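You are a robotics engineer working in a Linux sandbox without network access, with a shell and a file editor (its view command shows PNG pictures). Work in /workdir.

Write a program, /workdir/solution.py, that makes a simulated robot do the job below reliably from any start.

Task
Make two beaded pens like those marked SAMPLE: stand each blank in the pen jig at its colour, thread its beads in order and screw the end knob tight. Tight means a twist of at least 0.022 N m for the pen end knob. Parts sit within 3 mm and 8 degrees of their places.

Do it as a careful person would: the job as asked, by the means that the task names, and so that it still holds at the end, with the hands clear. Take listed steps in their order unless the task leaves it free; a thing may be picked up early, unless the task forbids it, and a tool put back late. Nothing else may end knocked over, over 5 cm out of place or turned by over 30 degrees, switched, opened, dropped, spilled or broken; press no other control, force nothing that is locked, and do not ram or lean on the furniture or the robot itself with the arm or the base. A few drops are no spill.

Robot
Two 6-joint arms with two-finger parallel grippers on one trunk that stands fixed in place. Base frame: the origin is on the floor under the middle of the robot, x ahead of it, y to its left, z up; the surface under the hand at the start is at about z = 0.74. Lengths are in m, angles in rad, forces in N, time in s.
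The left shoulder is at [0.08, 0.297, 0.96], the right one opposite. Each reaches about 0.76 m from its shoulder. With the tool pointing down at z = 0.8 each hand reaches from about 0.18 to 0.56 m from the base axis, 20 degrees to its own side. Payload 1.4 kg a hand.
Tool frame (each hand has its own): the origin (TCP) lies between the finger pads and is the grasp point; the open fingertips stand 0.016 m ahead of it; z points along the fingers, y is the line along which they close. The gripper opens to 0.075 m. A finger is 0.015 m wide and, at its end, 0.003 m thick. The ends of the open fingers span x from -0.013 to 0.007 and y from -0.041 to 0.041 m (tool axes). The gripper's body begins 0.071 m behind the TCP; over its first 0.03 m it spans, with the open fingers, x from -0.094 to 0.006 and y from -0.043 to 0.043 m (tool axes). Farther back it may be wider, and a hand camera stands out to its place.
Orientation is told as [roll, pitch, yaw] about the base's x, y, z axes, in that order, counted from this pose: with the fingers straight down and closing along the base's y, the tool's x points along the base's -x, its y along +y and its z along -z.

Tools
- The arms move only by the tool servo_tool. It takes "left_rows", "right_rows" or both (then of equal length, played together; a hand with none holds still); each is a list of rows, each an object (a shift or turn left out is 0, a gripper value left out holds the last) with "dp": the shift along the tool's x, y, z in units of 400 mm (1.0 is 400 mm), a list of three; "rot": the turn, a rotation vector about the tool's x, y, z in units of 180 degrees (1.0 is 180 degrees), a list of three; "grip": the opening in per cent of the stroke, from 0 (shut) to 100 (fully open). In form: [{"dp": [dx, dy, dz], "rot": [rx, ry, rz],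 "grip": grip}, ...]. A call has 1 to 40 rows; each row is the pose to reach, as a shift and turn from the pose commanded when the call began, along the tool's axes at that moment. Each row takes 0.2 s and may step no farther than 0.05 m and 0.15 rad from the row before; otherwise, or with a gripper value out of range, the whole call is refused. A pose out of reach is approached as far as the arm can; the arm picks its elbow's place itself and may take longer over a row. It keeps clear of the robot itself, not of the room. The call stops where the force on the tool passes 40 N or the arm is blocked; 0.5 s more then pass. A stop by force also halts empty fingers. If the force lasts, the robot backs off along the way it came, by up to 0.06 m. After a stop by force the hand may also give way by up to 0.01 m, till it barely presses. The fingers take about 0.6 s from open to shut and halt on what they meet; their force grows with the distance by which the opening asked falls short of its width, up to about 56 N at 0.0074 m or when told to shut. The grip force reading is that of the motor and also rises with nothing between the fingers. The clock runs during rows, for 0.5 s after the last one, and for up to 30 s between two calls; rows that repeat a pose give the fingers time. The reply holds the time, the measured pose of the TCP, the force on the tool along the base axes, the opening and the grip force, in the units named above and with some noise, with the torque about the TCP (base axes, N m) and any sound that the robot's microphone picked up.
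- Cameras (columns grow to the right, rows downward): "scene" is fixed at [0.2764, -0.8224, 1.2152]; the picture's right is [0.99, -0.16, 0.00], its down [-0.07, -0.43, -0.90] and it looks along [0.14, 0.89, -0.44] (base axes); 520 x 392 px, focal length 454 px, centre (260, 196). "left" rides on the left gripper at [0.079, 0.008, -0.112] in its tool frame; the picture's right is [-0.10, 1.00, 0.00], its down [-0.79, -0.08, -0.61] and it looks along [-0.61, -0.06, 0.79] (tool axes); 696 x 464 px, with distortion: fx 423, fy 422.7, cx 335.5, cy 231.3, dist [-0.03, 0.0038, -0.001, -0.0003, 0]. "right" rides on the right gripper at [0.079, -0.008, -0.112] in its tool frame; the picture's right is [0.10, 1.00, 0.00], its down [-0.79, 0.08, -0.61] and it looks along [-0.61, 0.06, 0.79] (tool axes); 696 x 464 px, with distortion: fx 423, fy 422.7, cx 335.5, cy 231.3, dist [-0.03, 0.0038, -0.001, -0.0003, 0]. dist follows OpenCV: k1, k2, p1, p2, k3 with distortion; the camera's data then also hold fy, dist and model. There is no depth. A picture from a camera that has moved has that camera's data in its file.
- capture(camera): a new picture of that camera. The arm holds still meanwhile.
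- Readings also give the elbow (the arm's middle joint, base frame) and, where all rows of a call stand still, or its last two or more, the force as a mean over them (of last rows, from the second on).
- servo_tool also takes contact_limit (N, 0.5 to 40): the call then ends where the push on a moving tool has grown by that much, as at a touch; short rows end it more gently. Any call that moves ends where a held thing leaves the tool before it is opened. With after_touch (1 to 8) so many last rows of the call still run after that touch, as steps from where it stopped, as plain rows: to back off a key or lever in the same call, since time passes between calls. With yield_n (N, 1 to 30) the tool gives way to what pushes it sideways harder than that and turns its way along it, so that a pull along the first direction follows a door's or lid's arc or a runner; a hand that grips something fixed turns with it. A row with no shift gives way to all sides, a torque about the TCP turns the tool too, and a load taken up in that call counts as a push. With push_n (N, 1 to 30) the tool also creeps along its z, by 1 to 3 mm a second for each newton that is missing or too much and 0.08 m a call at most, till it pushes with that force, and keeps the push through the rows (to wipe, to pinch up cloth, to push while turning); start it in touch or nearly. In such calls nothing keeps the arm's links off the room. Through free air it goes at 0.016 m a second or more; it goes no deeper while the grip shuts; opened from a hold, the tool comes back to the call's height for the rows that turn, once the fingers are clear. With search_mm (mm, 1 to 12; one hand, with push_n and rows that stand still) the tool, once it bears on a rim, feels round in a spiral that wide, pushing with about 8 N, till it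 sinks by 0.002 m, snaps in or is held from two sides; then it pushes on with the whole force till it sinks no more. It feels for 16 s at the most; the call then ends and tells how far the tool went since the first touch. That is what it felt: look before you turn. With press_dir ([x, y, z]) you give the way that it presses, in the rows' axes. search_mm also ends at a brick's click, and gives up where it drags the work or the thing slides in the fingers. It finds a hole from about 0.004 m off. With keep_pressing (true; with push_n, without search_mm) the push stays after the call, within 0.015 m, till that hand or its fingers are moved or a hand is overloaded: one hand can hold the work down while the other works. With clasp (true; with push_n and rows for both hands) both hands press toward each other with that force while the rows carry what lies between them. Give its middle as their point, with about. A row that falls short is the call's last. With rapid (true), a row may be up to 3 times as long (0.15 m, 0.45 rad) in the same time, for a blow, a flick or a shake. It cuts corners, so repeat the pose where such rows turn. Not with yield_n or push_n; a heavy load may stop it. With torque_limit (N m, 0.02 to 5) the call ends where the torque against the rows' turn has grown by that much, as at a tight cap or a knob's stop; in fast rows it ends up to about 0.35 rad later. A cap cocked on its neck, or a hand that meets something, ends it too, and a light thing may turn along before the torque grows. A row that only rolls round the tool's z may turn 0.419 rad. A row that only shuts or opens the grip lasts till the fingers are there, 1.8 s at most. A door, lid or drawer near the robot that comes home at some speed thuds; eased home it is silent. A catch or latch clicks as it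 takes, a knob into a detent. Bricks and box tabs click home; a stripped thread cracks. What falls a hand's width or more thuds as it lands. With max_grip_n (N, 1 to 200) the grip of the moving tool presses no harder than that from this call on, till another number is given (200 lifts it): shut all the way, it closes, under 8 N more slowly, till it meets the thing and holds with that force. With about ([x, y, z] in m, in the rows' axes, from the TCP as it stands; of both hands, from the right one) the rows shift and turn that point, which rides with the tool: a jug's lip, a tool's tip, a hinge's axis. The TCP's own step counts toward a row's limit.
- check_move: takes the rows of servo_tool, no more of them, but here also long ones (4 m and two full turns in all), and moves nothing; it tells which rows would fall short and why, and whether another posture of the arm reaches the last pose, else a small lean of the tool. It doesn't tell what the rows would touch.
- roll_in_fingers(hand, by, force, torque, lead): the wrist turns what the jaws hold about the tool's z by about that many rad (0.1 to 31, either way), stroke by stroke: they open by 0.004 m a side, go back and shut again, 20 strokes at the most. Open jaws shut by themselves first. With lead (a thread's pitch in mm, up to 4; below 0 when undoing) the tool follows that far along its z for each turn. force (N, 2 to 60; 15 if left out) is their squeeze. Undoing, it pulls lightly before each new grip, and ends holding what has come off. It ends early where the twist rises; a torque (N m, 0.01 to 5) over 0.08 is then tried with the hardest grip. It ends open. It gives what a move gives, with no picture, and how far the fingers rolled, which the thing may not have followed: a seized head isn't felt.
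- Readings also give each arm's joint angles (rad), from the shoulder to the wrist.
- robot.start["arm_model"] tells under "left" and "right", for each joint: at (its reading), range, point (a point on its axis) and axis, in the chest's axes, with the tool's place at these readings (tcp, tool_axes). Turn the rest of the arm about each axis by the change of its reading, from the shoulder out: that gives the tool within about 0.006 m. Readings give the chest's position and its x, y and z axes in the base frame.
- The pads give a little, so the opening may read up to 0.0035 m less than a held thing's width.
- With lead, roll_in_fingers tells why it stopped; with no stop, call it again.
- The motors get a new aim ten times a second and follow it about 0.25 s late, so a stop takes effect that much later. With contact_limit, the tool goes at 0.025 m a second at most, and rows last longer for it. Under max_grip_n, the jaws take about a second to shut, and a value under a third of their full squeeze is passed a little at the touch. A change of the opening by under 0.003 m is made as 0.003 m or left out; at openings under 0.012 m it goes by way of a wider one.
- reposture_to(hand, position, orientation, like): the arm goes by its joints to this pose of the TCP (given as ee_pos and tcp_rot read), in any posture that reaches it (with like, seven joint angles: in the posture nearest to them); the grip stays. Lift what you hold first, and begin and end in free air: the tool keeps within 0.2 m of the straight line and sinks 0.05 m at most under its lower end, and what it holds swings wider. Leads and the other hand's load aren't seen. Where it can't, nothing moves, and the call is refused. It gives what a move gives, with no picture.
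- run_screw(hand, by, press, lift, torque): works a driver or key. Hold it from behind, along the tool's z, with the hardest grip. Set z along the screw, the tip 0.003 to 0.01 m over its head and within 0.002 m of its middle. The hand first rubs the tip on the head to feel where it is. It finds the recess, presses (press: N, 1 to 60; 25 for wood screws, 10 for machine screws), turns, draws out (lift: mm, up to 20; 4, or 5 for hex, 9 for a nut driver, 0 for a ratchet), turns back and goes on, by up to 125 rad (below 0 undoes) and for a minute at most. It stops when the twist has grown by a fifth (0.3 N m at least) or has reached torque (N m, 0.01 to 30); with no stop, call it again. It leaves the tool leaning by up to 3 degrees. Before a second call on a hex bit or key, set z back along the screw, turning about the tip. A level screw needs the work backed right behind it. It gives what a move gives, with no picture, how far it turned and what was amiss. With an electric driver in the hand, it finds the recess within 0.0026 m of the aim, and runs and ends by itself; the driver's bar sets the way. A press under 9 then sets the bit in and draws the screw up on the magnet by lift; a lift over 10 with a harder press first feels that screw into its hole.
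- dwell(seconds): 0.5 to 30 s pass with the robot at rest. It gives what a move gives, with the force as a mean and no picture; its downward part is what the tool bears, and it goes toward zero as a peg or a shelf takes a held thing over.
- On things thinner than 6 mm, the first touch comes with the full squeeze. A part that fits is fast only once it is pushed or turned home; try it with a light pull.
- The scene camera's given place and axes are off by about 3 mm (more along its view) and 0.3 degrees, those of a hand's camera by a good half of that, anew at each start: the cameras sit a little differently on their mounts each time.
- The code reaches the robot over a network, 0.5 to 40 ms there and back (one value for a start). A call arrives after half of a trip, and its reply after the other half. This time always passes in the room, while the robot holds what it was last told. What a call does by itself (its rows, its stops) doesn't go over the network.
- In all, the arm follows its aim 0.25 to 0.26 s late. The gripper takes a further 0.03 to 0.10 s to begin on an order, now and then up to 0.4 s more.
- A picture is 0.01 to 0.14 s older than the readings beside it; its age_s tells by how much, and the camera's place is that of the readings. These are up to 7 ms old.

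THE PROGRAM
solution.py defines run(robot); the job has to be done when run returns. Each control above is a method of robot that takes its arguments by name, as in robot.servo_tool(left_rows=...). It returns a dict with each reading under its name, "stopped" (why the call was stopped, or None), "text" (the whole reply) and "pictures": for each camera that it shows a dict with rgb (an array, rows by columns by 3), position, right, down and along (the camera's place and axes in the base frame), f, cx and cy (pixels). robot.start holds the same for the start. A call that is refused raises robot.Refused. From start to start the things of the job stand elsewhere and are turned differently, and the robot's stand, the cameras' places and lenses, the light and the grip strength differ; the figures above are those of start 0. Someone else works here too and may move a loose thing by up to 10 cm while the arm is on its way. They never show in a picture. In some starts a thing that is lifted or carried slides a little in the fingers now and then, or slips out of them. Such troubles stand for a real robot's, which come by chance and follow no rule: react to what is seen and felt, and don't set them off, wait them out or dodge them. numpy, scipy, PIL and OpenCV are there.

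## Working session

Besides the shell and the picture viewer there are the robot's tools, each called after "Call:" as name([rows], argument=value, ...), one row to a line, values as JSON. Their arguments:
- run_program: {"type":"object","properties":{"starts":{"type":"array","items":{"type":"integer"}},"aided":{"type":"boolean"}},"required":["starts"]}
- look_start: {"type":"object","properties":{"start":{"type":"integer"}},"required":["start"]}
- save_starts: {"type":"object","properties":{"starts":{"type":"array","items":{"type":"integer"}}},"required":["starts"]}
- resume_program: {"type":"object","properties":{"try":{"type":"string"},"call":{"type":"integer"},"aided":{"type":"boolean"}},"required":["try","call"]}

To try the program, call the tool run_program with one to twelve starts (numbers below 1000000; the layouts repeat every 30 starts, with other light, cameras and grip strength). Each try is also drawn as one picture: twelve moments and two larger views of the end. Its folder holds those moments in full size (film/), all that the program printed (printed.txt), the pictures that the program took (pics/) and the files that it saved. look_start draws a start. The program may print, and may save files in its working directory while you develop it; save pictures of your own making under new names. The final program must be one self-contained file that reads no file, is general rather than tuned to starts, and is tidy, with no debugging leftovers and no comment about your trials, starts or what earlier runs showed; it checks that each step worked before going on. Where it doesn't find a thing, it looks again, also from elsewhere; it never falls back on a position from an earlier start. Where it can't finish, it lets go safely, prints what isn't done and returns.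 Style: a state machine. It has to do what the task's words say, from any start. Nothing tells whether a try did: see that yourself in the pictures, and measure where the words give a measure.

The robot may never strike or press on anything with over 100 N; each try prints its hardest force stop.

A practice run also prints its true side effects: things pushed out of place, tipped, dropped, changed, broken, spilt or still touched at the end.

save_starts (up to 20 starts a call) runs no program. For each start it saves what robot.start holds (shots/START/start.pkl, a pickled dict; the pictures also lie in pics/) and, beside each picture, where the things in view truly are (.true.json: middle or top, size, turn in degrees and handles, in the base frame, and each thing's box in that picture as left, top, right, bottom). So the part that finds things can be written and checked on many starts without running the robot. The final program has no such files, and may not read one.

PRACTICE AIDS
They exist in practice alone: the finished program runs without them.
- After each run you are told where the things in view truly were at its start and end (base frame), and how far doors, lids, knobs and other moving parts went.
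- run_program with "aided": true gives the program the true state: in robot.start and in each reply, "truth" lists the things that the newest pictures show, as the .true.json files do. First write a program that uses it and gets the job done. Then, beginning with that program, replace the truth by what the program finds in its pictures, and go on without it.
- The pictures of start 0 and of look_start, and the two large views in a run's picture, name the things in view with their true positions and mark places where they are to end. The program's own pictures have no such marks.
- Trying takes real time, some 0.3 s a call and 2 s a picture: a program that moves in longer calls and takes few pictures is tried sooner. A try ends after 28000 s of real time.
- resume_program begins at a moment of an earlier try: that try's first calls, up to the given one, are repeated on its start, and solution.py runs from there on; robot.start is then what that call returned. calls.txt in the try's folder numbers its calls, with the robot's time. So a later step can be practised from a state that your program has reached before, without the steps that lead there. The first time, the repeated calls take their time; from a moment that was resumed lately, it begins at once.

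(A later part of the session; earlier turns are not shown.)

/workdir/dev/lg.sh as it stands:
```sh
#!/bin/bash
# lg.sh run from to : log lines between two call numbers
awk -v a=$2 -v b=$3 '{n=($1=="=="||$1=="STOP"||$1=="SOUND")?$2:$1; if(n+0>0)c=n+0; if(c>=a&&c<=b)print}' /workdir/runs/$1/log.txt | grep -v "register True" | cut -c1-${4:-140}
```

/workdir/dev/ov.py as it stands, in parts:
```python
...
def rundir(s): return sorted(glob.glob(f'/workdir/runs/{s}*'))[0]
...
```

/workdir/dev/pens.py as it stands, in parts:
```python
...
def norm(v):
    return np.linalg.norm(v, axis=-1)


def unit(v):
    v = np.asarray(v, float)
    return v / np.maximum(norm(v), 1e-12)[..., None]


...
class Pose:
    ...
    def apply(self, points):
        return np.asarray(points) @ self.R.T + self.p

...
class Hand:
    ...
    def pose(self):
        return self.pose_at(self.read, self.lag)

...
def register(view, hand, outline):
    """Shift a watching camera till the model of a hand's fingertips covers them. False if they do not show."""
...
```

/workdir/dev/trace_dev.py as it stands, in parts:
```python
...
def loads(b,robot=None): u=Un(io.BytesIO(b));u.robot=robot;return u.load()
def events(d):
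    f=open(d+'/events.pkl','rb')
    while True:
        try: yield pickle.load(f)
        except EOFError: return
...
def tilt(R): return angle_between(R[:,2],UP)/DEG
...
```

```bash
cd /workdir && sh dev/lg.sh 028_start9 0 100 | head -30; echo ...; sh dev/lg.sh 028_start9 500 760 170
```

```text
== 0 survey None t0 real0
survey: the jig or the samples are not seen clearly
== 43 recover None t31 real52
== 43 survey None t31 real52
survey: the jig or the samples are not seen clearly
== 88 recover None t71 real100
== 88 survey None t71 real100
...
   501 follow_held n1 q1.69 seen0.53 loc[ 1.6 -0.  10.7] tilt0.5 e[-0.2  1.3  1.3] T1
== 501 thread ('teal', 2) t652 real796
   505 settle n2 miss[-1.   1.8 -1.1]
   507 follow_held n2 q1.96 seen0.51 loc[ 1.9  0.1 10.3] tilt0.1 e[0.6 1.4 0.4] T0
   507 find_marks rod q1.30 seen1.00 d[ 0.9  2.6 -0.8] at[ 498.6 -172.8  909.2] foot[-2.4 -0.9 12.9]
   509 settle n2 miss[-0.4 -0.2  0.6]
   511 follow_held n2 q1.98 seen0.50 loc[ 2.   0.1 10.2] tilt0.2 e[ 0.3  2.  -0.2] T0
   511 find_marks rod q1.31 seen0.85 d[-0.1 -0.   0.2] at[ 498.5 -172.9  909.4] foot[-0.3 -0.1  4. ]
   514 follow_held n2 q1.96 seen0.50 loc[ 2.2  0.  10.1] tilt0.2 e[-0.3  1.1  0.3] T0
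   514 find_marks rod q1.19 seen0.29 d[-0.2 -0.5  0. ] at[ 498.4 -173.4  909.4] foot[ 0.2  0.4 -7.4]
   519 shows_part teal 2 True
== 519 inspect ('teal', 3) t672 real829
   524 locate gold spacer q2.04 at[ 358.9 -319.2  753.5] tilt0 e[-0.1 -0.2  1.5] T0
   524 locate yellow daisy q0.96 at[ 359.  -319.1  750.6] tilt0 e[-139.  -145.1 -103.4] T0
== 524 pick ('teal', 3) t684 real839
   grasp right 0/25 g14 z4>16/25
   526 follow_loose d[ 2.6  0.7 -2.5] e[ 2.4  0.5 -1. ] T0
   527 settle n1 miss[1.5 0.8 0.1]
   528 follow_loose d[ 1.5  0.5 -1.4] e[1.4 0.3 0.1] T0
   532 settle n4 miss[-0.7  0.5  1.6]
   533 follow_loose d[ 0.  -0.1  0.1] e[1.4 0.3 0.2] T0
   534 grip 14.6 F14.1 z758.0
   536 follow_held n1 q2.34 seen0.75 loc[ 7.   0.3 13.2] tilt1.5 e[2.6 0.7 0.9] T2
== 536 thread ('teal', 3) t698 real857
   539 settle n1 miss[-0.   1.2  2.3]
   541 follow_held n2 q1.87 seen0.75 loc[ 7.6  0.3 12. ] tilt0.5 e[ 2.7  1.9 -1.7] T0
   541 find_marks rod q1.41 seen1.00 d[ 0.3  2.1 -1.5] at[ 498.  -173.4  908.5] foot[-1.3 -1.1 17.6]
   543 settle n2 miss[ 0.3 -0.2  0.1]
   545 follow_held n2 q1.67 seen0.75 loc[ 7.9  0.  11.7] tilt0.0 e[ 1.3  1.3 -0.9] T0
   545 find_marks rod q1.40 seen0.81 d[-0.7 -0.5  0.6] at[ 497.3 -173.9  909.1] foot[0.7 0.  3.3]
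   548 follow_held n2 q1.46 seen0.75 loc[ 7.8 -0.2 11.4] tilt0.1 e[1.9 0.3 0.1] T1
   548 find_marks rod q1.18 seen0.28 d[ 0.4 -0.2  0. ] at[ 497.7 -174.1  909.1] foot[ 1.   0.3 -7.8]
   553 shows_part teal 3 True
== 553 inspect ('teal', 4) t717 real887
   558 locate green ball q2.20 at[394.1 -88.  749.4] tilt0 e[0.1 0.  1.4] T0
== 558 pick ('teal', 4) t729 real898
   grasp right 30/25 g14 z1>16/25
   560 follow_loose d[-0.9  0.9  0.1] e[-0.9  1.   1.5] T0
   561 settle n1 miss[0.4 2.1 1.6]
   562 follow_loose d[-0.8  0.9 -0.1] e[-0.7  0.9  1.3] T0
   566 settle n4 miss[-0.3  0.6  0.5]
   567 follow_loose d[-0.   0.   0.1] e[-0.8  1.   1.4] T0
   568 grip 17.0 F11.1 z750.4
   570 follow_held n1 q2.34 seen0.64 loc[ 1.9  0.3 10.2] tilt0.5 e[-0.9  0.6  2. ] T0
== 570 thread ('teal', 4) t745 real914
   573 settle n1 miss[-1.2  0.9  1.7]
   575 follow_held n2 q1.93 seen0.66 loc[2.2 0.4 9.6] tilt0.4 e[ 1.5  1.6 -0.2] T1
   575 find_marks rod q1.11 seen1.00 d[ 0.5  1.8 -1.1] at[ 498.2 -173.7  908.9] foot[-2.2 -1.  16.2]
   580 settle n5 miss[0.5 0.1 1.2]
   582 follow_held n2 q1.77 seen0.68 loc[2.4 0.6 9.2] tilt0.1 e[ 0.6  0.6 -0.4] T1
   582 find_marks rod q1.10 seen0.97 d[-0.2 -0.4  0.1] at[ 497.9 -174.1  909. ] foot[0.4 0.6 4.8]
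   585 follow_held n2 q1.83 seen0.65 loc[2.7 0.5 9.2] tilt0.2 e[0.4 0.5 0.1] T1
   585 find_marks rod q0.55 seen0.23 d[ 0.4 -0.2  0. ] at[ 498.3 -174.3  909. ] foot[-0.   0.8 -7.9]
   590 shows_part teal 4 True
== 590 inspect ('pink', 5) t769 real949
   595 locate cream ball None
   595 locate white barrel None
   595 locate end knob q1.20 at[449.9  86.1 755.9] tilt0 e[-0.1 -0.9 -0.1] T0
== 595 pick ('pink', 5) t779 real958
   grasp right 40/35 g14 z1>80/35
   598 follow_loose d[-0.9  2.   0.6] e[-1.   1.1  0.6] T0
   599 settle n1 miss[1.1 2.2 3.3]
   600 follow_loose d[-2.3  2.1  1.1] e[-2.5  1.2  1.1] T0
   604 settle n4 miss[ 1.1 -0.3  0.6]
   605 follow_loose d[-0.2 -0.3  0.2] e[-2.7  0.8  1.3] T0
   606 grip 13.2 F14.5 z758.5
   608 follow_held n1 q1.19 seen0.58 loc[ 3.1  0.1 10. ] tilt1.0 e[-2.   0.8  1.6] T1
== 608 start_knob ('pink', 5) t799 real978
   612 settle n2 miss[-1.2  0.9  0.2]
   614 follow_held n2 q0.91 seen0.46 loc[ 2.7 -0.2  9.9] tilt0.2 e[1.3 0.6 0.4] T1
   614 find_marks rod q1.12 seen1.00 d[-1.4  0.8  0.2] at[ 496.8 -103.5  910.2] foot[ 0.5  0.3 13.4]
   615 settle n1 miss[-0.4  0.  -0.2]
   617 follow_held n2 q1.16 seen0.44 loc[ 2.8 -0.1 10. ] tilt0.2 e[1.3 0.5 0.1] T1
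   617 find_marks rod q1.27 seen0.87 d[-0.1 -0.2  0. ] at[ 496.8 -103.7  910.2] foot[-0.5  0.2  3.2]
   620 follow_held n2 q1.47 seen0.46 loc[ 2.9 -0.2  9.8] tilt0.6 e[1.2 1.1 0.2] T1
   620 find_marks rod q1.28 seen0.42 d[0.6 0.3 0. ] at[ 497.3 -103.5  910.2] foot[-0.   0.4 -1.7]
   623 find_marks pink ball q1.58 seen0.85 d[ 2.5 -2.5 -0.9] at[ 499.5 -105.6  895.2] foot[-1.3  0.2 13.2]
   627 find_marks pink ball q1.55 seen0.86 d[ 0.8 -0.5  4.1] at[ 500.2 -105.6  903.7] foot[-2.   0.7 13.6]
== 630 tighten ('pink', 6) t830 real1053
   633 find_marks pink blank q1.74 seen1.00 d[ 4.2 -6.8  0. ] at[ 502.4 -111.2  795. ]
   637 settle n3 miss[0.8 1.2 0.3]
   638 grip 15.9 F17.7 z816.3
tighten: the fingers did not close on the pink barrel
== 638 recover ('pink', 6) t847 real1068
   647 shows_part pink 5 True
== 647 survey ('pink', 6) t868 real1087
   691 find_loose None
== 691 inspect ('teal', 5) t903 real1152
   696 locate cream ball None
   696 locate white barrel None
   696 locate end knob q0.89 at[514.5 162.  755.3] tilt0 e[ 0.5 -0.  -0.7] T0
== 696 pick ('teal', 5) t931 real1172
   grasp right 50/40 g14 z1>72/40
   699 follow_loose d[-3.1  0.4  2.1] e[-2.6  0.4  1.4] T0
   700 settle n1 miss[1.5 0.6 5.3]
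   701 follow_loose d[-2.5  1.6  1.2] e[-1.9  1.6  0.5] T0
   704 settle n3 miss[ 0.6 -0.5  0.7]
   705 follow_loose d[ 0.3  0.6 -0.5] e[-1.7  2.2  0. ] T0
   706 grip 13.2 F15.8 z757.5
   708 follow_held n1 q1.06 seen0.57 loc[ 2.7  0.  10.3] tilt1.5 e[-1.7  1.9  1.5] T1
== 708 start_knob ('teal', 5) t950 real1189
   711 settle n1 miss[-0.6 -0.   1.8]
   713 follow_held n2 q0.82 seen0.57 loc[ 2.9 -0.2  9.9] tilt0.5 e[ 1.4  2.5 -0.4] T1
   713 find_marks rod q1.25 seen1.00 d[-0.2  2.7 -0.2] at[ 497.4 -172.7  909.8] foot[-0.1 -3.2 15.2]
   719 settle n6 miss[ 0.1 -0.2  1.2]
   721 follow_held n2 q0.81 seen0.56 loc[ 3.1 -0.3  9.6] tilt0.1 e[1.7 1.  0.2] T0
   721 find_marks rod q1.26 seen1.00 d[ 0.1 -1.  -0.2] at[ 497.6 -173.7  909.6] foot[-0.1  0.4  5. ]
   724 follow_held n2 q0.73 seen0.57 loc[ 3.2 -0.3  9.3] tilt0.5 e[ 0.8  1.  -0.5] T1
   724 find_marks rod q1.31 seen0.41 d[0.2 1.4 0. ] at[ 497.8 -172.3  909.6] foot[ 1.1  0.1 -1.8]
   727 find_marks green ball q1.51 seen0.90 d[ 1.  -3.4 -0.4] at[ 499.9 -175.6  895.2] foot[ 0.1 -0.2 12.2]
   732 find_marks green ball q1.52 seen0.90 d[ 0.6 -0.5  4.3] at[ 500.2 -174.9  904.2] foot[-0.4  0.3 12.5]
== 735 tighten ('teal', 6) t992 real1273
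   738 find_marks teal blank q1.69 seen1.00 d[10.   0.6  0. ] at[ 507.7 -174.8  795. ]
   741 settle n2 miss[0.1 0.9 2. ]
   742 grip 18.1 F18.0 z817.8
tighten: the fingers did not close on the teal barrel
Not done: the pink pen is not screwed tight.
Not done: the teal pen is not screwed tight.
```

```bash
cd /workdir && sh dev/lg.sh 028_start3 75 110 170; echo; sh dev/lg.sh 028_start7 60 260 170 | grep -v settle | head -90
```

```text
   75 settle n1 miss[-0.4  0.1  2.1]
   77 follow_held n2 q2.02 seen0.72 loc[24.2  0.1 21.6] tilt0.1 e[ 2.2  1.4 -2.2] T2
   77 find_marks pink ring q1.89 seen1.00 d[ 0.6  1.5 -1.7] at[ 498.  -103.1  788.3] foot[ 0.5 -0.4  9.7]
   82 shows_part pink -1 True
== 82 inspect ('teal', -1) t124 real176
   87 locate_blank q1.26 e[-0.5 -1.4 -2.1] T0
== 87 pick ('teal', -1) t135 real185
   grasp right 30/55 g26 z24>16/55
   90 follow_loose d[ 3.6  2.4 -2.6] e[ 3.1  1.  -4.6] T0
   91 settle n1 miss[-2.4  1.1 -1.3]
   92 follow_loose d[-1.5 -0.1 -1.2] e[-2.1 -1.5 -3.3] T0
   96 settle n4 miss[-2.1 -0.8 -3.8]
   97 follow_loose d[0.3 1.7 0.1] e[-1.8  0.2 -3.2] T0
   98 grip 11.2 F21.0 z807.8
   100 follow_held n1 q1.58 seen0.65 loc[11.8  0.4 22. ] tilt5.6 e[-2.  -0.1 -1.6] T1
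== 100 stand ('teal', -1) t157 real208
   103 settle n1 miss[-0.6  0.   1.5]
   105 follow_held n2 q1.65 seen0.65 loc[11.6  0.3 22.2] tilt2.0 e[-4.1 -0.6 -1.8] T6
   105 find_marks teal ring q1.57 seen1.00 d[ 0.3  1.3 -1.6] at[ 497.8 -173.2  788.4] foot[-0.4 -1.9 13.1]
   STOP 106 stopped in row 13 (right hand): the force on the tool changed by as much as was asked; the commanded pose now 
stand: the teal blank did not go into the jig
== 106 recover ('teal', -1) t170 real226
== 107 set_down ('teal', -1) t174 real230
set_down: no free spot for the teal blank
== 107 recover ('teal', -1) t174 real230
== 107 set_down ('teal', -1) t174 real230
set_down: no free spot for the teal blank
== 107 recover ('teal', -1) t174 real230
== 107 set_down ('teal', -1) t174 real230
set_down: no free spot for the teal blank
Not done: the pink pen lacks cream ball, gold spacer, red book, gold spacer, pink ball, end knob.
Not done: the teal blank does not stand in the jig.

   60 follow_loose d[-0.4  2.7 -2.3] e[ 1.9  0.9 -3.6] T0
   62 follow_loose d[0.2 3.1 1.4] e[2.6 1.3 0.2] T0
   67 follow_loose d[0.2 0.2 0.1] e[2.7 1.5 0.3] T0
   68 grip 11.1 F19.3 z815.5
   70 follow_held n1 q1.96 seen0.75 loc[21.   0.4 23. ] tilt0.9 e[-6.6  8.  -0. ] T0
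== 70 stand ('pink', -1) t110 real150
   77 follow_held n2 q1.89 seen0.73 loc[21.5  0.4 20.7] tilt0.4 e[ 7.7  5.4 -2.7] T1
   77 find_marks pink ring q1.96 seen1.00 d[-0.3 -1.2  1.4] at[497.8  -7.2 791.4] foot[-1.1 -0.2  9.7]
   82 shows_part pink -1 True
== 82 inspect ('teal', -1) t126 real173
   87 locate_blank q1.43 e[ 1.9 -1.  -1.5] T0
== 87 pick ('teal', -1) t136 real182
   grasp right 40/70 g26 z24>27/70
   90 follow_loose d[ 2.6  5.3 -1.2] e[ 4.5  4.3 -2.7] T0
   92 follow_loose d[-0.   3.  -1.3] e[ 1.9  2.  -2.9] T0
   97 follow_loose None
pick: the teal blank is no longer where it was
== 97 recover ('teal', -1) t152 real196
== 98 survey ('teal', -1) t154 real198
   142 find_loose None
== 142 inspect ('teal', -1) t190 real270
   147 locate_blank q1.32 e[ 1.5 -1.5 -1.4] T0
== 147 pick ('teal', -1) t222 real291
   grasp right 40/70 g26 z24>27/70
   150 follow_loose d[ 1.4  5.9 -1.3] e[ 2.9  4.4 -2.7] T0
   152 follow_loose d[ 1.4  5.8 -1.1] e[ 2.9  4.3 -2.6] T0
   156 follow_loose d[1.  0.9 0.1] e[ 3.9  5.2 -2.5] T0
   157 grip 10.8 F16.1 z812.0
   159 follow_held n1 q1.90 seen0.72 loc[19.8  0.5 17.8] tilt3.0 e[-2.1 11.8 -3. ] T0
== 159 stand ('teal', -1) t243 real313
   165 follow_held n2 q1.90 seen0.74 loc[19.9  0.4 17.8] tilt0.3 e[11.2  6.9 -5.6] T3
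   165 find_marks teal ring q1.75 seen1.00 d[ 8.3  3.2 -1.4] at[507.6 -73.1 788.6] foot[-8.1 -2.8 12.7]
   169 follow_held n2 q1.90 seen0.72 loc[19.8  0.4 17.8] tilt0.4 e[10.5  6.3 -5.1] T3
   169 find_marks teal ring q1.74 seen1.00 d[ 8.2  3.9 -2. ] at[507.5 -72.3 788. ] foot[ 0.2 -0.1  7.8]
   174 shows_part teal -1 True
== 174 inspect ('pink', 0) t262 real341
   179 locate cream ball q2.00 at[ 457.5 -247.7  755.6] tilt0 e[ 0.5  0.3 -0.4] T0
   179 locate white barrel None
   179 locate end knob None
== 179 pick ('pink', 0) t273 real351
   grasp right 10/30 g14 z1>34/30
   181 follow_loose d[-1.1 -0.6  1.4] e[-0.7 -0.3  0.9] T0
   183 follow_loose d[-0.  -0.3  0.2] e[ 0.4 -0.  -0.3] T0
   186 follow_loose d[ 0.1  0.1 -0.1] e[ 0.5  0.1 -0.4] T0
   187 grip 16.7 F15.4 z757.1
   189 follow_held n1 q2.05 seen0.62 loc[ 1.9  0.3 10.7] tilt0.5 e[ 0.7 -0.8  0.1] T1
== 189 thread ('pink', 0) t286 real365
   194 follow_held n2 q1.75 seen0.63 loc[ 2.5 -0.   9.7] tilt0.4 e[ 2.9  0.9 -2.2] T1
   194 find_marks rod q1.79 seen1.00 d[-0.8  2.8 -2.1] at[497.3  -3.2 907.9] foot[ 0.8 -3.4 19.6]
   201 follow_held n2 q1.78 seen0.61 loc[ 2.6 -0.1  9.3] tilt7.7 e[ 1.1  0.4 -0.1] T1
   201 find_marks rod q1.62 seen1.00 d[-0.7  0.6 -0.3] at[496.7  -2.6 907.5] foot[ 2.  -0.6  4.7]
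   206 follow_held n2 q1.97 seen0.60 loc[ 2.7 -0.1  9.4] tilt0.3 e[-10.4   3.8   3. ] T8
   206 find_marks rod q0.88 seen0.95 d[-1.4 -1.4  0.7] at[495.2  -4.1 908.2] foot[1.4 1.9 3.7]
   213 follow_held n2 q1.99 seen0.60 loc[ 2.7 -0.1  9.4] tilt0.2 e[-10.5   3.4   2.7] T8
   213 find_marks rod q0.93 seen0.90 d[-0.8 -2.1  1.2] at[494.4  -6.1 909.4] foot[1.1 1.5 3.4]
   216 follow_held n2 q1.92 seen0.60 loc[ 2.6 -0.   9.5] tilt0.2 e[-7.8  4.1  2.6] T8
   216 find_marks rod q0.90 seen0.31 d[0.4 1.3 0. ] at[494.8  -4.8 909.4] foot[ 1.6  0.  -6.9]
   SOUND 218 heard: thud
   221 shows_part pink 0 False
   228 shows_part pink 0 False
== 228 inspect ('pink', 1) t339 real428
   232 locate gold spacer q2.14 at[ 395.7 -222.3  752.1] tilt0 e[-0.3 -0.3  0.1] T0
   232 locate yellow daisy q1.11 at[ 396.  -222.4  751.1] tilt0 e[-42.  146.6   6.1] T0
== 232 pick ('pink', 1) t348 real436
   grasp right 10/30 g14 z4>34/30
   234 follow_loose d[ 0.6  0.7 -0.7] e[ 0.3  0.4 -0.7] T0
   236 follow_loose d[-0.5  0.1  0.5] e[-0.8 -0.2  0.6] T0
   240 follow_loose d[ 0.3 -0.2 -0.3] e[-0.5 -0.4  0.3] T0
   241 grip 14.7 F14.0 z757.8
   243 follow_held n1 q2.33 seen0.68 loc[ 4.1  0.2 13.7] tilt0.8 e[-0.  -0.6  1.1] T1
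== 243 thread ('pink', 1) t359 real449
   248 follow_held n2 q2.43 seen0.66 loc[ 4.5  0.  13. ] tilt0.1 e[ 2.7  0.7 -1.2] T0
   248 find_marks rod q1.84 seen1.00 d[-1.4  1.6 -1.4] at[496.7  -4.5 908.6] foot[ 1.4 -2.2 15.7]
   255 follow_held n2 q2.21 seen0.69 loc[ 4.7 -0.  12.7] tilt0.1 e[ 1.4  1.2 -1.1] T0
   255 find_marks rod q1.78 seen0.92 d[-1.2 -2.8 -1.7] at[495.5  -7.2 906.9] foot[0.7 2.3 4.2]
```

```bash
cd /workdir && cat dev/why.py dev/ov.py dev/m.py | head -120; awk '$1>=186 && $1<=222' runs/028_start7/moves.txt | cut -c1-200
```

```text
import sys;sys.path.insert(0,'/workdir/dev')
from ov import *
def job_at(run,ck):
    class R: Refused=KeyError
    return loads(open(glob.glob(rundir(run)+'/ck/'+ck+'*')[0],'rb').read(),R())[0]
def report(rig,scene,hand,q,gap,tag):
    other=rig.other(hand);theirs=other.spheres(other.told,other.gap,True);sp=hand.spheres(q,gap,True);space=scene.space()
    d=space.distances(sp);i,j=np.unravel_index(d.argmin(),d.shape);p=hand.pose_at(q)
    print(tag,hand.name,'tcp',p.p*1e3,'yaw%.0f pitch%.0f'%(heading(ahead(p.R))/DEG,math.atan2(p.R[:,2]@ahead(p.R),-p.R[2,2])/DEG),'q',q/DEG,'clear%.1f'%(space.clearance(sp)*1e3),'sphere',i-len(sp),sp[i]*1e3,'solid',space.solids[j]*1e3,'sep%.1f'%(separation(sp,theirs)*1e3))
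import sys,glob;sys.path.insert(0,'/workdir/dev')
from trace_dev import *
def rundir(s): return sorted(glob.glob(f'/workdir/runs/{s}*'))[0]
def tile(v,c,shapes,mm=.024,n=300,text=''):
    """crop about c with outlines; shapes: (points,colour)"""
    p=v.project(np.array(c));s=v.scale(np.array(c))*mm
    g=np.stack(np.meshgrid(np.linspace(1,-1,n),np.linspace(1,-1,n)),-1)*s+p
    im=cv2.remap(v.balanced(),g.astype(np.float32),None,cv2.INTER_CUBIC);im=np.uint8(np.clip(255*(np.maximum(im,0)/230)**.75,0,255)).copy()
    for pts,col in shapes:
        q=(1-(v.project(pts)-p)/s)/2*(n-1)
        if len(pts)==1: cv2.drawMarker(im,tuple(np.int32(np.round(q[0])).tolist()),col,cv2.MARKER_CROSS,7)
        else: cv2.polylines(im,[np.int32(np.round(cv2.convexHull(np.float32(q))*16))],True,col,1,cv2.LINE_AA,4)
    cv2.putText(im,f'{getattr(v,"call","")} {text}',(3,13),0,.42,(255,255,0),1);return im
def fingers(v,name):
    t,g=v.tools[name];return [(t.apply(finger_corners(g,s,0,2)),(0,160,255)) for s in(-1,1)]
def save(ims,cols):
    while len(ims)%cols: ims.append(ims[0]*0)
    cv2.imwrite('/workdir/tmp/a.png',np.vstack([np.hstack(ims[i:i+cols]) for i in range(0,len(ims),cols)])[...,::-1])
def tiles(run,lo,hi,names):
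    ims=[]
    for c,st,name,b,r in events(rundir(run)):
        if not lo<=c<=hi or name not in names: continue
        a,k=loads(b);r=loads(r)
        if name=='follow_held':
            part,hand,vs=a
            for v in vs: ims.append(tile(v,r.pose.p,fingers(v,hand.name)+[(r.pose.apply(part.kind.points),(0,255,0))]+[(r.pose.apply([[0,0,e*part.kind.height/2]]),(0,255,0)) for e in(-1,1)],.05 if part.kind.blank else .024,text=f'held q{r.quality:.2f}'))
        if name=='find_marks':
            for v in a[2]: ims.append(tile(v,r.pose.p,[(r.pose.apply(m.points),(0,255,0)) for m in a[0]],text=f'marks q{r.quality:.2f}'))
        if name=='follow_loose' and r:
            v=a[1][-1];ims.append(tile(v,r.p,fingers(v,v.name)+[(r.apply(a[0].kind.points),(0,255,0))],text='loose'))
        if name=='locate':
            for v in a[3]: ims.append(tile(v,a[2],[(r.pose.apply(r.kind.points),(0,255,0))]+[(r.pose.apply([[0,0,e*r.kind.height/2]]),(255,0,255)) for e in r.kind.bores] if r else [],text=f'{a[1].name} '+(f'q{r.quality:.2f}' if r else '-')))
    return ims
if __name__=='__main__':
    ims=[]
    for spec in sys.argv[3:]:
        run,rng=spec.split(':');lo,hi=(rng.split('-')*2)[:2];ims+=tiles(run,int(lo),int(hi),sys.argv[2].split(','))
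    save(ims,int(sys.argv[1]))
import sys,cv2,numpy as np,glob
# m.py run cols scale calls...   (upright hand pictures of a traced run)
run=glob.glob(f'/workdir/runs/{sys.argv[1]}*')[0];cols,sc=int(sys.argv[2]),float(sys.argv[3]);ims=[]
have=sorted(int(f.split('/')[-1][:-4]) for f in glob.glob(run+'/v/*.jpg'));calls=[]
for a in sys.argv[4:]:
    lo,hi=(a.split('-')*2)[:2];calls+=[c for c in have if int(lo)<=c<=int(hi)]
for c in calls:
    im=cv2.resize(cv2.imread(f'{run}/v/{c}.jpg')[::-1,::-1],None,fx=sc,fy=sc,interpolation=cv2.INTER_CUBIC if sc>1 else cv2.INTER_AREA)
    cv2.putText(im,str(c),(4,16),0,.55,(0,255,255),1);ims.append(im)
while len(ims)%cols: ims.append(ims[0]*0)
cv2.imwrite('/workdir/tmp/a.png',np.vstack([np.hstack(ims[i:i+cols]) for i in range(0,len(ims),cols)]))
187 r 1 t283.9 grip [ 457.9 -248.8  757.1] lag [1.4 0.1 1.8] dq [0.01, -0.17, -0.18, 0.13, -0.01, 0.07] gap16.7 F [-0.8, 0.2, 0.9] {'max_grip_n': 18.0}
188 r 7 t285.8 grip [ 455.9 -249.   802.6] lag [-0.8 -0.1 -2.8] dq [0.03, 0.41, 0.06, -0.18, -0.05, 0.07] gap16.7 F [0.3, 0.0, -0.9] 
190 r 14 t289.5 grip [495.7  -8.8 947.8] lag [-3.  -2.6  0.2] dq [0.04, -0.55, 0.75, 0.34, 0.01, 0.17] gap16.7 F [-10.4, -6.1, -3.0] 
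191 l 14 t293.2 grip [405.   29.5 931.4] lag [0.7 0.4 3.4] dq [0.15, -0.54, -0.22, 0.5, 0.34, -0.18] gap75.0 F [-0.1, -0.2, 1.4] 
192 r 4 t294.5 grip [499.1  -6.  936.4] lag [0.4 0.2 3.8] dq [0.06, -0.24, -0.34, 0.23, -0.01, 0.2] gap16.7 F [0.0, -0.4, 1.7] 
195 r 4 t296.4 grip [500.2  -3.2 923. ] lag [ 1.6 -0.7  2.5] dq [-0.11, 0.04, -0.58, 0.32, -0.17, 0.09] gap16.7 F [1.8, 0.8, 1.3] 
196 r 4 t297.8 grip [498.8  -3.4 920.6] lag [ 1.1 -0.8  2.2] dq [0.0, -0.01, -0.43, 0.31, 0.13, 0.24] gap16.7 F [4.1, 3.0, 1.8] 
197 r 4 t299.1 grip [498.7  -3.  919.6] lag [ 0.7 -0.4  1.3] dq [0.08, 0.03, -0.31, 0.22, 0.14, -0.03] gap16.7 F [2.2, 2.2, 0.6] 
198 r 4 t300.4 grip [498.5  -3.3 920.2] lag [ 0.3 -0.5  1.5] dq [0.06, -0.01, -0.31, 0.31, 0.24, -0.05] gap16.7 F [2.7, 2.0, 2.0] 
199 r 4 t301.8 grip [499.   -2.9 920.8] lag [ 0.6 -0.4  1.9] dq [0.09, -0.01, -0.4, 0.31, 0.3, -0.1] gap16.7 F [5.9, 4.1, 2.2] 
202 r 4 t303.8 grip [498.8  -3.3 913.7] lag [ 0.6 -1.7 -5.8] dq [-0.03, 1.34, -1.4, 0.84, 0.12, -0.09] gap16.7 F [4.8, 2.6, 0.8] 
203 r 4 t305.2 grip [498.2  -2.1 922.5] lag [ 0.2 -1.1 -1.7] dq [0.06, 0.52, -0.67, 0.48, 0.18, -0.05] gap16.7 F [-9.1, -6.3, -2.2] 
204 r 4 t306.5 grip [497.9  -1.2 920.5] lag [-0.5  0.2 -1.4] dq [-0.09, 0.2, -0.12, 0.13, -0.14, -0.14] gap16.7 F [5.7, 3.2, 1.3] 
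207 r 4 t308.4 grip [497.6  -3.7 916.5] lag [ 0.9 -0.7 -3.8] dq [-0.19, 0.46, -0.05, -0.15, 0.05, -0.2] gap16.7 F [-8.3, -5.2, -3.4] 
208 r 4 t309.8 grip [496.   -3.9 916.7] lag [ 0.5 -2.1 -6.8] dq [-0.18, 0.21, 1.04, -0.63, -0.12, -0.24] gap16.7 F [-3.7, -3.0, -1.6] 
209 r 4 t311.1 grip [496.6  -3.  922.1] lag [ 0.4 -1.4 -4.2] dq [-0.09, 0.46, -0.0, 0.04, -0.16, 0.08] gap16.7 F [-9.9, -6.5, -3.3] 
210 r 4 t312.6 grip [497.7  -2.2 923.3] lag [ 1.1 -0.2 -2.1] dq [-0.05, 0.76, -1.01, 0.42, -0.19, 0.28] gap16.7 F [10.7, 6.4, 1.9] 
211 r 4 t313.9 grip [496.7  -3.6 921.3] lag [ 0.4 -0.7 -2.7] dq [-0.09, 1.26, -1.94, 1.21, -0.11, 0.05] gap16.7 F [-1.7, -2.4, -0.8] 
214 r 6 t316.2 grip [497.5  -3.9 911.2] lag [ 0.9 -1.1 -2.1] dq [-0.29, 0.6, -0.73, 0.42, -0.16, -0.14] gap16.7 F [10.8, 7.1, 2.0] 
217 r 5 t318.4 grip [499.7  -3.5 895.3] lag [ 2.8 -0.7  0.1] dq [-0.29, 1.03, -1.97, 1.0, 0.07, -0.21] gap16.7 F [-2.3, -1.3, -1.0] 
218 r 1 t319.3 grip [499.3  -3.9 893.8] lag [ 2.4 -1.1 -1.5] dq [-0.23, 0.94, -1.47, 0.71, 0.13, -0.13] gap31.6 F [1.6, 1.6, -0.4] 
219 r 7 t321.2 grip [465.3 -25.6 903.4] lag [ 1.4 -0.5 -2. ] dq [-0.1, 0.66, -0.75, 0.42, -0.05, -0.05] gap31.6 F [5.0, 1.9, 2.4] 
222 l 16 t325.2 grip [291.9 328.8 988.7] lag [-0.1 -0.  -0.7] dq [-0.19, 0.11, 0.06, -0.01, -0.17, -0.29] gap75.0 F [-0.2, -1.4, -0.3] 
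```

```bash
cd /workdir && cat > dev/errs.py <<'EOF'
import sys;sys.path.insert(0,'/workdir/dev')
from ov import *
def rows(run):
    for c,st,name,b,r in events(rundir(run)):
        if name!='follow_held': continue
        a,k=loads(b);r=loads(r)
        if r is None: continue
        part,hand,vs=a;kind=part.kind
        key='knob' if kind is KNOB else kind.name.split()[0]+' pen' if kind.blank else kind.name
        cs=[t for v in vs for t in v.truth if key in t['name']]
        if not cs: continue
        t=min(cs[::-1],key=lambda t:norm(np.array(t['centre'])-r.pose.p))
        p=r.pose.apply(.033*UP*kind.blank)
        yield c,hand,kind,p-np.array(t['centre']),t['tilt'],r
if __name__=='__main__':
    thr=float(sys.argv[1])
    for run in sys.argv[2:]:
        es=[]
        for c,hand,kind,e,T,r in rows(run):
            if norm(e)>.04: continue
            es.append(norm(e))
            if norm(e)>thr*MM: print(run,c,hand.name[0],kind.name[:6],'q',hand.read/DEG,'e',e*1e3,'T',T,'tilt%.1f'%tilt(r.pose.R))
        print(run,'n',len(es),'median %.1f'%(np.median(es)*1e3),'offs',hand.offsets/DEG,hand.shift*1e3)
EOF
python dev/errs.py 0 028_start7 | head -40; python dev/errs.py 4.5 028_start4 028_start9 028_start3
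```

```text
028_start7 70 r pink b q [25.2 73.8 21.9 33.  84.8 -3.8] e [-6.  8. -0.] T 0 tilt0.9
028_start7 77 r pink b q [ 32.2  30.2 107.2  -9.6  87.4  -2.5] e [ 7.6  5.6 -2.7] T 1 tilt0.4
028_start7 159 r teal b q [26.3 75.4 32.6  6.8 75.8 -6. ] e [-0.7 12.9 -3.1] T 0 tilt3.0
028_start7 165 r teal b q [ 24.9  27.3 131.9 -47.5  86.9  -1.5] e [11.3  6.8 -5.6] T 3 tilt0.3
028_start7 169 r teal b q [ 24.9  29.4 129.2 -46.3  86.9  -1.5] e [10.7  6.3 -5.1] T 3 tilt0.4
028_start7 189 r cream  q [  6.3  26.3 116.4  11.7  87.   -4.1] e [ 0.7 -0.8  0.1] T 1 tilt0.5
028_start7 194 r cream  q [32.3 43.9 54.7 54.7 88.  -2.2] e [ 2.9  0.9 -2.2] T 1 tilt0.4
028_start7 201 r cream  q [32.6 44.6 57.  52.1 88.3 -2.2] e [ 1.1  0.4 -0.1] T 1 tilt7.7
028_start7 206 r cream  q [32.7 59.3 27.8 74.1 88.4 -2.1] e [-10.4   3.8   3. ] T 8 tilt0.3
028_start7 213 r cream  q [32.8 59.  28.1 74.5 88.7 -2.1] e [-10.5   3.4   2.7] T 8 tilt0.2
028_start7 216 r cream  q [32.6 56.7 34.9 69.6 88.7 -2.3] e [-7.8  4.1  2.6] T 8 tilt0.2
028_start7 243 r gold s q [ 12.3  16.6 131.3   6.7  90.    1. ] e [-0.  -0.6  1.1] T 1 tilt0.8
028_start7 248 r gold s q [32.3 44.3 54.7 54.7 88.1 -2. ] e [ 2.7  0.7 -1.2] T 0 tilt0.1
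028_start7 255 r gold s q [32.6 44.  58.3 51.3 88.  -2.1] e [ 1.4  1.2 -1.1] T 0 tilt0.1
028_start7 262 r gold s q [32.2 43.2 59.9 50.5 88.  -2.3] e [ 1.   0.8 -0.9] T 0 tilt0.1
028_start7 265 r gold s q [32.2 43.3 61.9 48.2 88.  -2.3] e [ 1.2  0.8 -0. ] T 0 tilt0.2
028_start7 294 l red bo q [ 11.9  35.6  96.9  22.5  77.7 -25. ] e [ 2.  -0.9 -0.5] T 1 tilt0.9
028_start7 299 l red bo q [35.6 45.3 50.  56.7 89.6  1.3] e [ 4.2 -2.  -1. ] T 1 tilt0.6
028_start7 305 l red bo q [36.  45.1 52.7 53.7 89.9  1.8] e [ 3.3 -2.6 -0.3] T 1 tilt0.2
028_start7 314 l red bo q [35.8 45.1 52.6 53.  89.7  1.8] e [ 3.3 -2.   0. ] T 1 tilt0.6
028_start7 320 l red bo q [35.5 45.5 52.3 53.7 89.8  1.6] e [ 2.8 -1.9 -1.1] T 1 tilt0.2
028_start7 323 l red bo q [35.6 45.5 56.  50.1 89.7  1.5] e [ 3.  -2.1  0.1] T 1 tilt0.3
028_start7 344 r gold s q [10.4 43.2 90.5 20.8 89.1 -0.6] e [ 1.3 -0.2 -1.7] T 1 tilt0.9
028_start7 349 r gold s q [32.5 44.  54.7 54.7 88.3 -2.2] e [ 3.5  1.5 -0.5] T 0 tilt0.3
028_start7 355 r gold s q [32.1 44.  58.2 51.5 87.8 -2.5] e [ 2.   1.  -1.4] T 0 tilt0.1
028_start7 358 r gold s q [32.2 43.9 60.4 49.3 87.7 -2.5] e [ 1.6  0.9 -0.8] T 0 tilt0.1
028_start7 362 r gold s q [32.2 44.  56.9 53.1 87.9 -2.1] e [ 1.   0.9 -0.3] T 0 tilt0.3
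028_start7 367 r gold s q [32.2 43.9 58.3 51.4 87.8 -2.5] e [ 1.1  0.7 -0.1] T 0 tilt0.1
028_start7 370 r gold s q [32.1 43.9 60.6 49.  87.8 -2.5] e [ 1.4  1.  -1.3] T 0 tilt0.1
028_start7 399 l pink b q [ 35.7  32.2 106.2  13.7  87.4  -3. ] e [ 0.5 -2.2  0.6] T 1 tilt0.8
028_start7 405 l pink b q [35.6 44.3 52.1 54.7 89.7  1.5] e [ 1.2 -1.4 -0.6] T 0 tilt0.2
028_start7 413 l pink b q [36.  44.4 55.  51.7 89.7  2.1] e [ 1.4 -0.5  0.1] T 0 tilt0.1
028_start7 421 l pink b q [36.  44.6 54.8 51.7 89.9  2.1] e [ 1.8 -0.2  1.2] T 0 tilt0.1
028_start7 424 l pink b q [35.9 44.5 57.8 48.8 89.8  2.1] e [ 0.6 -0.4  0.9] T 0 tilt0.1
028_start7 444 l purple q [ 19.1  27.1 116.6  -1.7  89.5   0.9] e [ 4.3 -1.7 -1.2] T 1 tilt0.8
028_start7 449 l purple q [42.3 45.8 53.2 42.8 94.4  8. ] e [ 6.5 -2.3 -1.5] T 1 tilt0.5
028_start7 455 l purple q [42.1 45.8 55.4 40.2 94.4  7.9] e [ 3.6 -1.3  0.4] T 1 tilt9.3
028_start7 460 l purple q [43.  36.6 75.7 19.8 96.6  7.3] e [ 2.3 -1.4 -0.8] T 10 tilt0.1
028_start7 470 l purple q [43.  36.7 75.2 20.4 96.5  7.3] e [ 2.3 -1.   0. ] T 9 tilt0.2
028_start7 473 l purple q [42.9 37.  76.6 16.8 96.5  7.3] e [ 2.3 -0.8 -0.5] T 11 tilt1.8
028_start4 70 r pink b q [26.5 61.3 48.2 15.  85.4 -2.3] e [ 1.5 -1.5 -4.2] T 1 tilt0.1
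028_start4 105 r teal b q [ 26.8  67.9  43.1   5.3  67.2 -10.9] e [ 3.9  1.3 -3.4] T 0 tilt0.8
028_start4 110 r teal b q [ 26.6  21.6 132.3 -39.7  88.1  -1.1] e [ 4.2  1.9 -1.4] T 1 tilt0.3
028_start4 114 r teal b q [ 27.2  23.7 131.5 -41.2  88.6  -1. ] e [ 4.6  1.1 -1.5] T 1 tilt0.4
028_start4 n 47 median 2.4 offs [ 0.4 -0.1  0.1 -0.1  2.   0.7] [3.  2.6 3.8]
028_start9 158 r pink b q [16.1 67.8 36.4 23.  88.6 -0.7] e [ 3.7  3.9 -2.6] T 1 tilt1.1
028_start9 191 r teal b q [20.6 75.3 21.5 24.4 92.2  1.5] e [-4.9 -2.   2.1] T 1 tilt1.3
028_start9 437 r purple q [ 16.7  14.2 106.1  19.   93.2   1.2] e [ 4.5  1.4 -0.8] T 7 tilt0.1
028_start9 n 58 median 2.0 offs [-0.4  0.1  0.2 -2.9 -2.  -1.7] [-7.1 -1.9  7.3]
028_start3 68 r pink b q [28.  66.7 36.6 22.  88.6 -1.7] e [ 4.4  3.3 -2.7] T 1 tilt2.5
028_start3 74 r pink b q [ 24.1  19.1 125.9 -22.1  90.7  -0.7] e [ 5.8  3.  -1.5] T 2 tilt1.2
028_start3 100 r teal b q [33.4 72.1 26.2 27.6 92.9  1.5] e [-4.5 -2.1 -1.7] T 1 tilt5.6
028_start3 105 r teal b q [ 16.6  16.5 123.8  -8.7  91.4  -0.5] e [-5.3 -0.7 -1.8] T 6 tilt2.0
028_start3 n 5 median 5.6 offs [ 0.   0.1  0.3 -1.6 -0.4  0.4] [-1.6 -1.7  6.6]
```

```bash
cd /workdir && rm -f tmp/a.png && python dev/m.py 028_start7 3 0.75 200-213 && python - <<'EOF'
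import sys;sys.path.insert(0,'/workdir/dev')
from ov import *
for c,st,name,b,r in events(rundir('028_start7')):
    if name=='register' and c<270:
        (v,h,o),k=loads(b);p0=v.camera.p.copy();ok=register(v,h,o);print(c,ok,'shift',(v.camera.p-p0)*1e3,'sight',unit(h.pose.p-p0)*10, 'offs',h.offsets/DEG,h.shift*1e3)
    if name=='follow_held' and 190<c<220:
        (part,hand,vs),k=loads(b)
        for v in vs: print('   ',v.call,v.name,[(t['name'][:10],t['centre'],t['tilt']) for t in v.truth if 'cream' in t['name'] or 'pink pen' in t['name']])
EOF
```

```text
77 True shift [-2.2 -1.4  0.8] sight [ 4.5 -8.6 -2.5] offs [ 0.6 -0.   0.  -4.9  1.5  1.4] [-17.6  -0.8   6.3]
165 True shift [-2.9 -0.7 -0.3] sight [ 2.5 -9.4 -2.3] offs [ 0.6 -0.   0.  -4.9  1.5  1.4] [-17.6  -0.8   6.3]
169 True shift [-2.6 -0.7 -0.6] sight [ 2.9 -9.2 -2.6] offs [ 0.6 -0.   0.  -4.9  1.5  1.4] [-17.6  -0.8   6.3]
194 True shift [ 0.5  0.9 -0.2] sight [ 8.7 -4.   2.7] offs [ 0.6 -0.   0.  -4.9  1.5  1.4] [-17.6  -0.8   6.3]
    193 right [('pink pen b', [0.497, -0.004, 0.828], 1), ('cream ball', [0.496, -0.007, 0.937], 1)]
    194 left [('pink pen b', [0.497, -0.004, 0.828], 1), ('cream ball', [0.496, -0.007, 0.937], 1)]
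201 True shift [0.6 1.4 0.2] sight [ 8.9 -4.   2.1] offs [ 0.6 -0.   0.  -4.9  1.5  1.4] [-17.6  -0.8   6.3]
    200 right [('pink pen b', [0.497, -0.004, 0.828], 1), ('cream ball', [0.497, -0.004, 0.921], 1)]
    201 left [('pink pen b', [0.497, -0.004, 0.828], 1), ('cream ball', [0.497, -0.004, 0.92], 1)]
206 True shift [-1.   0.6  5.3] sight [ 9.  -3.9  2.1] offs [ 0.6 -0.   0.  -4.9  1.5  1.4] [-17.6  -0.8   6.3]
    205 right [('pink pen b', [0.497, -0.004, 0.828], 1), ('cream ball', [0.507, -0.006, 0.917], 8)]
    206 left [('pink pen b', [0.497, -0.004, 0.828], 1), ('cream ball', [0.507, -0.006, 0.917], 8)]
213 True shift [-1.   0.2  4.5] sight [ 8.9 -4.   2.2] offs [ 0.6 -0.   0.  -4.9  1.5  1.4] [-17.6  -0.8   6.3]
    212 right [('pink pen b', [0.497, -0.005, 0.828], 1), ('cream ball', [0.506, -0.008, 0.918], 8)]
    213 left [('pink pen b', [0.497, -0.005, 0.828], 1), ('cream ball', [0.506, -0.008, 0.918], 8)]
216 True shift [-0.   1.5  3.6] sight [ 9.  -4.   1.7] offs [ 0.6 -0.   0.  -4.9  1.5  1.4] [-17.6  -0.8   6.3]
    215 right [('pink pen b', [0.497, -0.005, 0.828], 2), ('cream ball', [0.504, -0.009, 0.908], 8)]
    216 left [('pink pen b', [0.496, -0.006, 0.828], 2), ('cream ball', [0.504, -0.009, 0.908], 8)]
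248 True shift [0.8 1.3 0.6] sight [ 7.7 -5.8  2.6] offs [ 0.6 -0.   0.  -4.9  1.5  1.4] [-17.6  -0.8   6.3]
255 True shift [0.7 1.  0.3] sight [ 7.9 -5.8  2.1] offs [ 0.6 -0.   0.  -4.9  1.5  1.4] [-17.6  -0.8   6.3]
262 True shift [0.6 0.8 0. ] sight [ 7.8 -5.9  2. ] offs [ 0.6 -0.   0.  -4.9  1.5  1.4] [-17.6  -0.8   6.3]
265 True shift [0.4 0.6 0.1] sight [ 7.9 -5.9  1.7] offs [ 0.6 -0.   0.  -4.9  1.5  1.4] [-17.6  -0.8   6.3]
```

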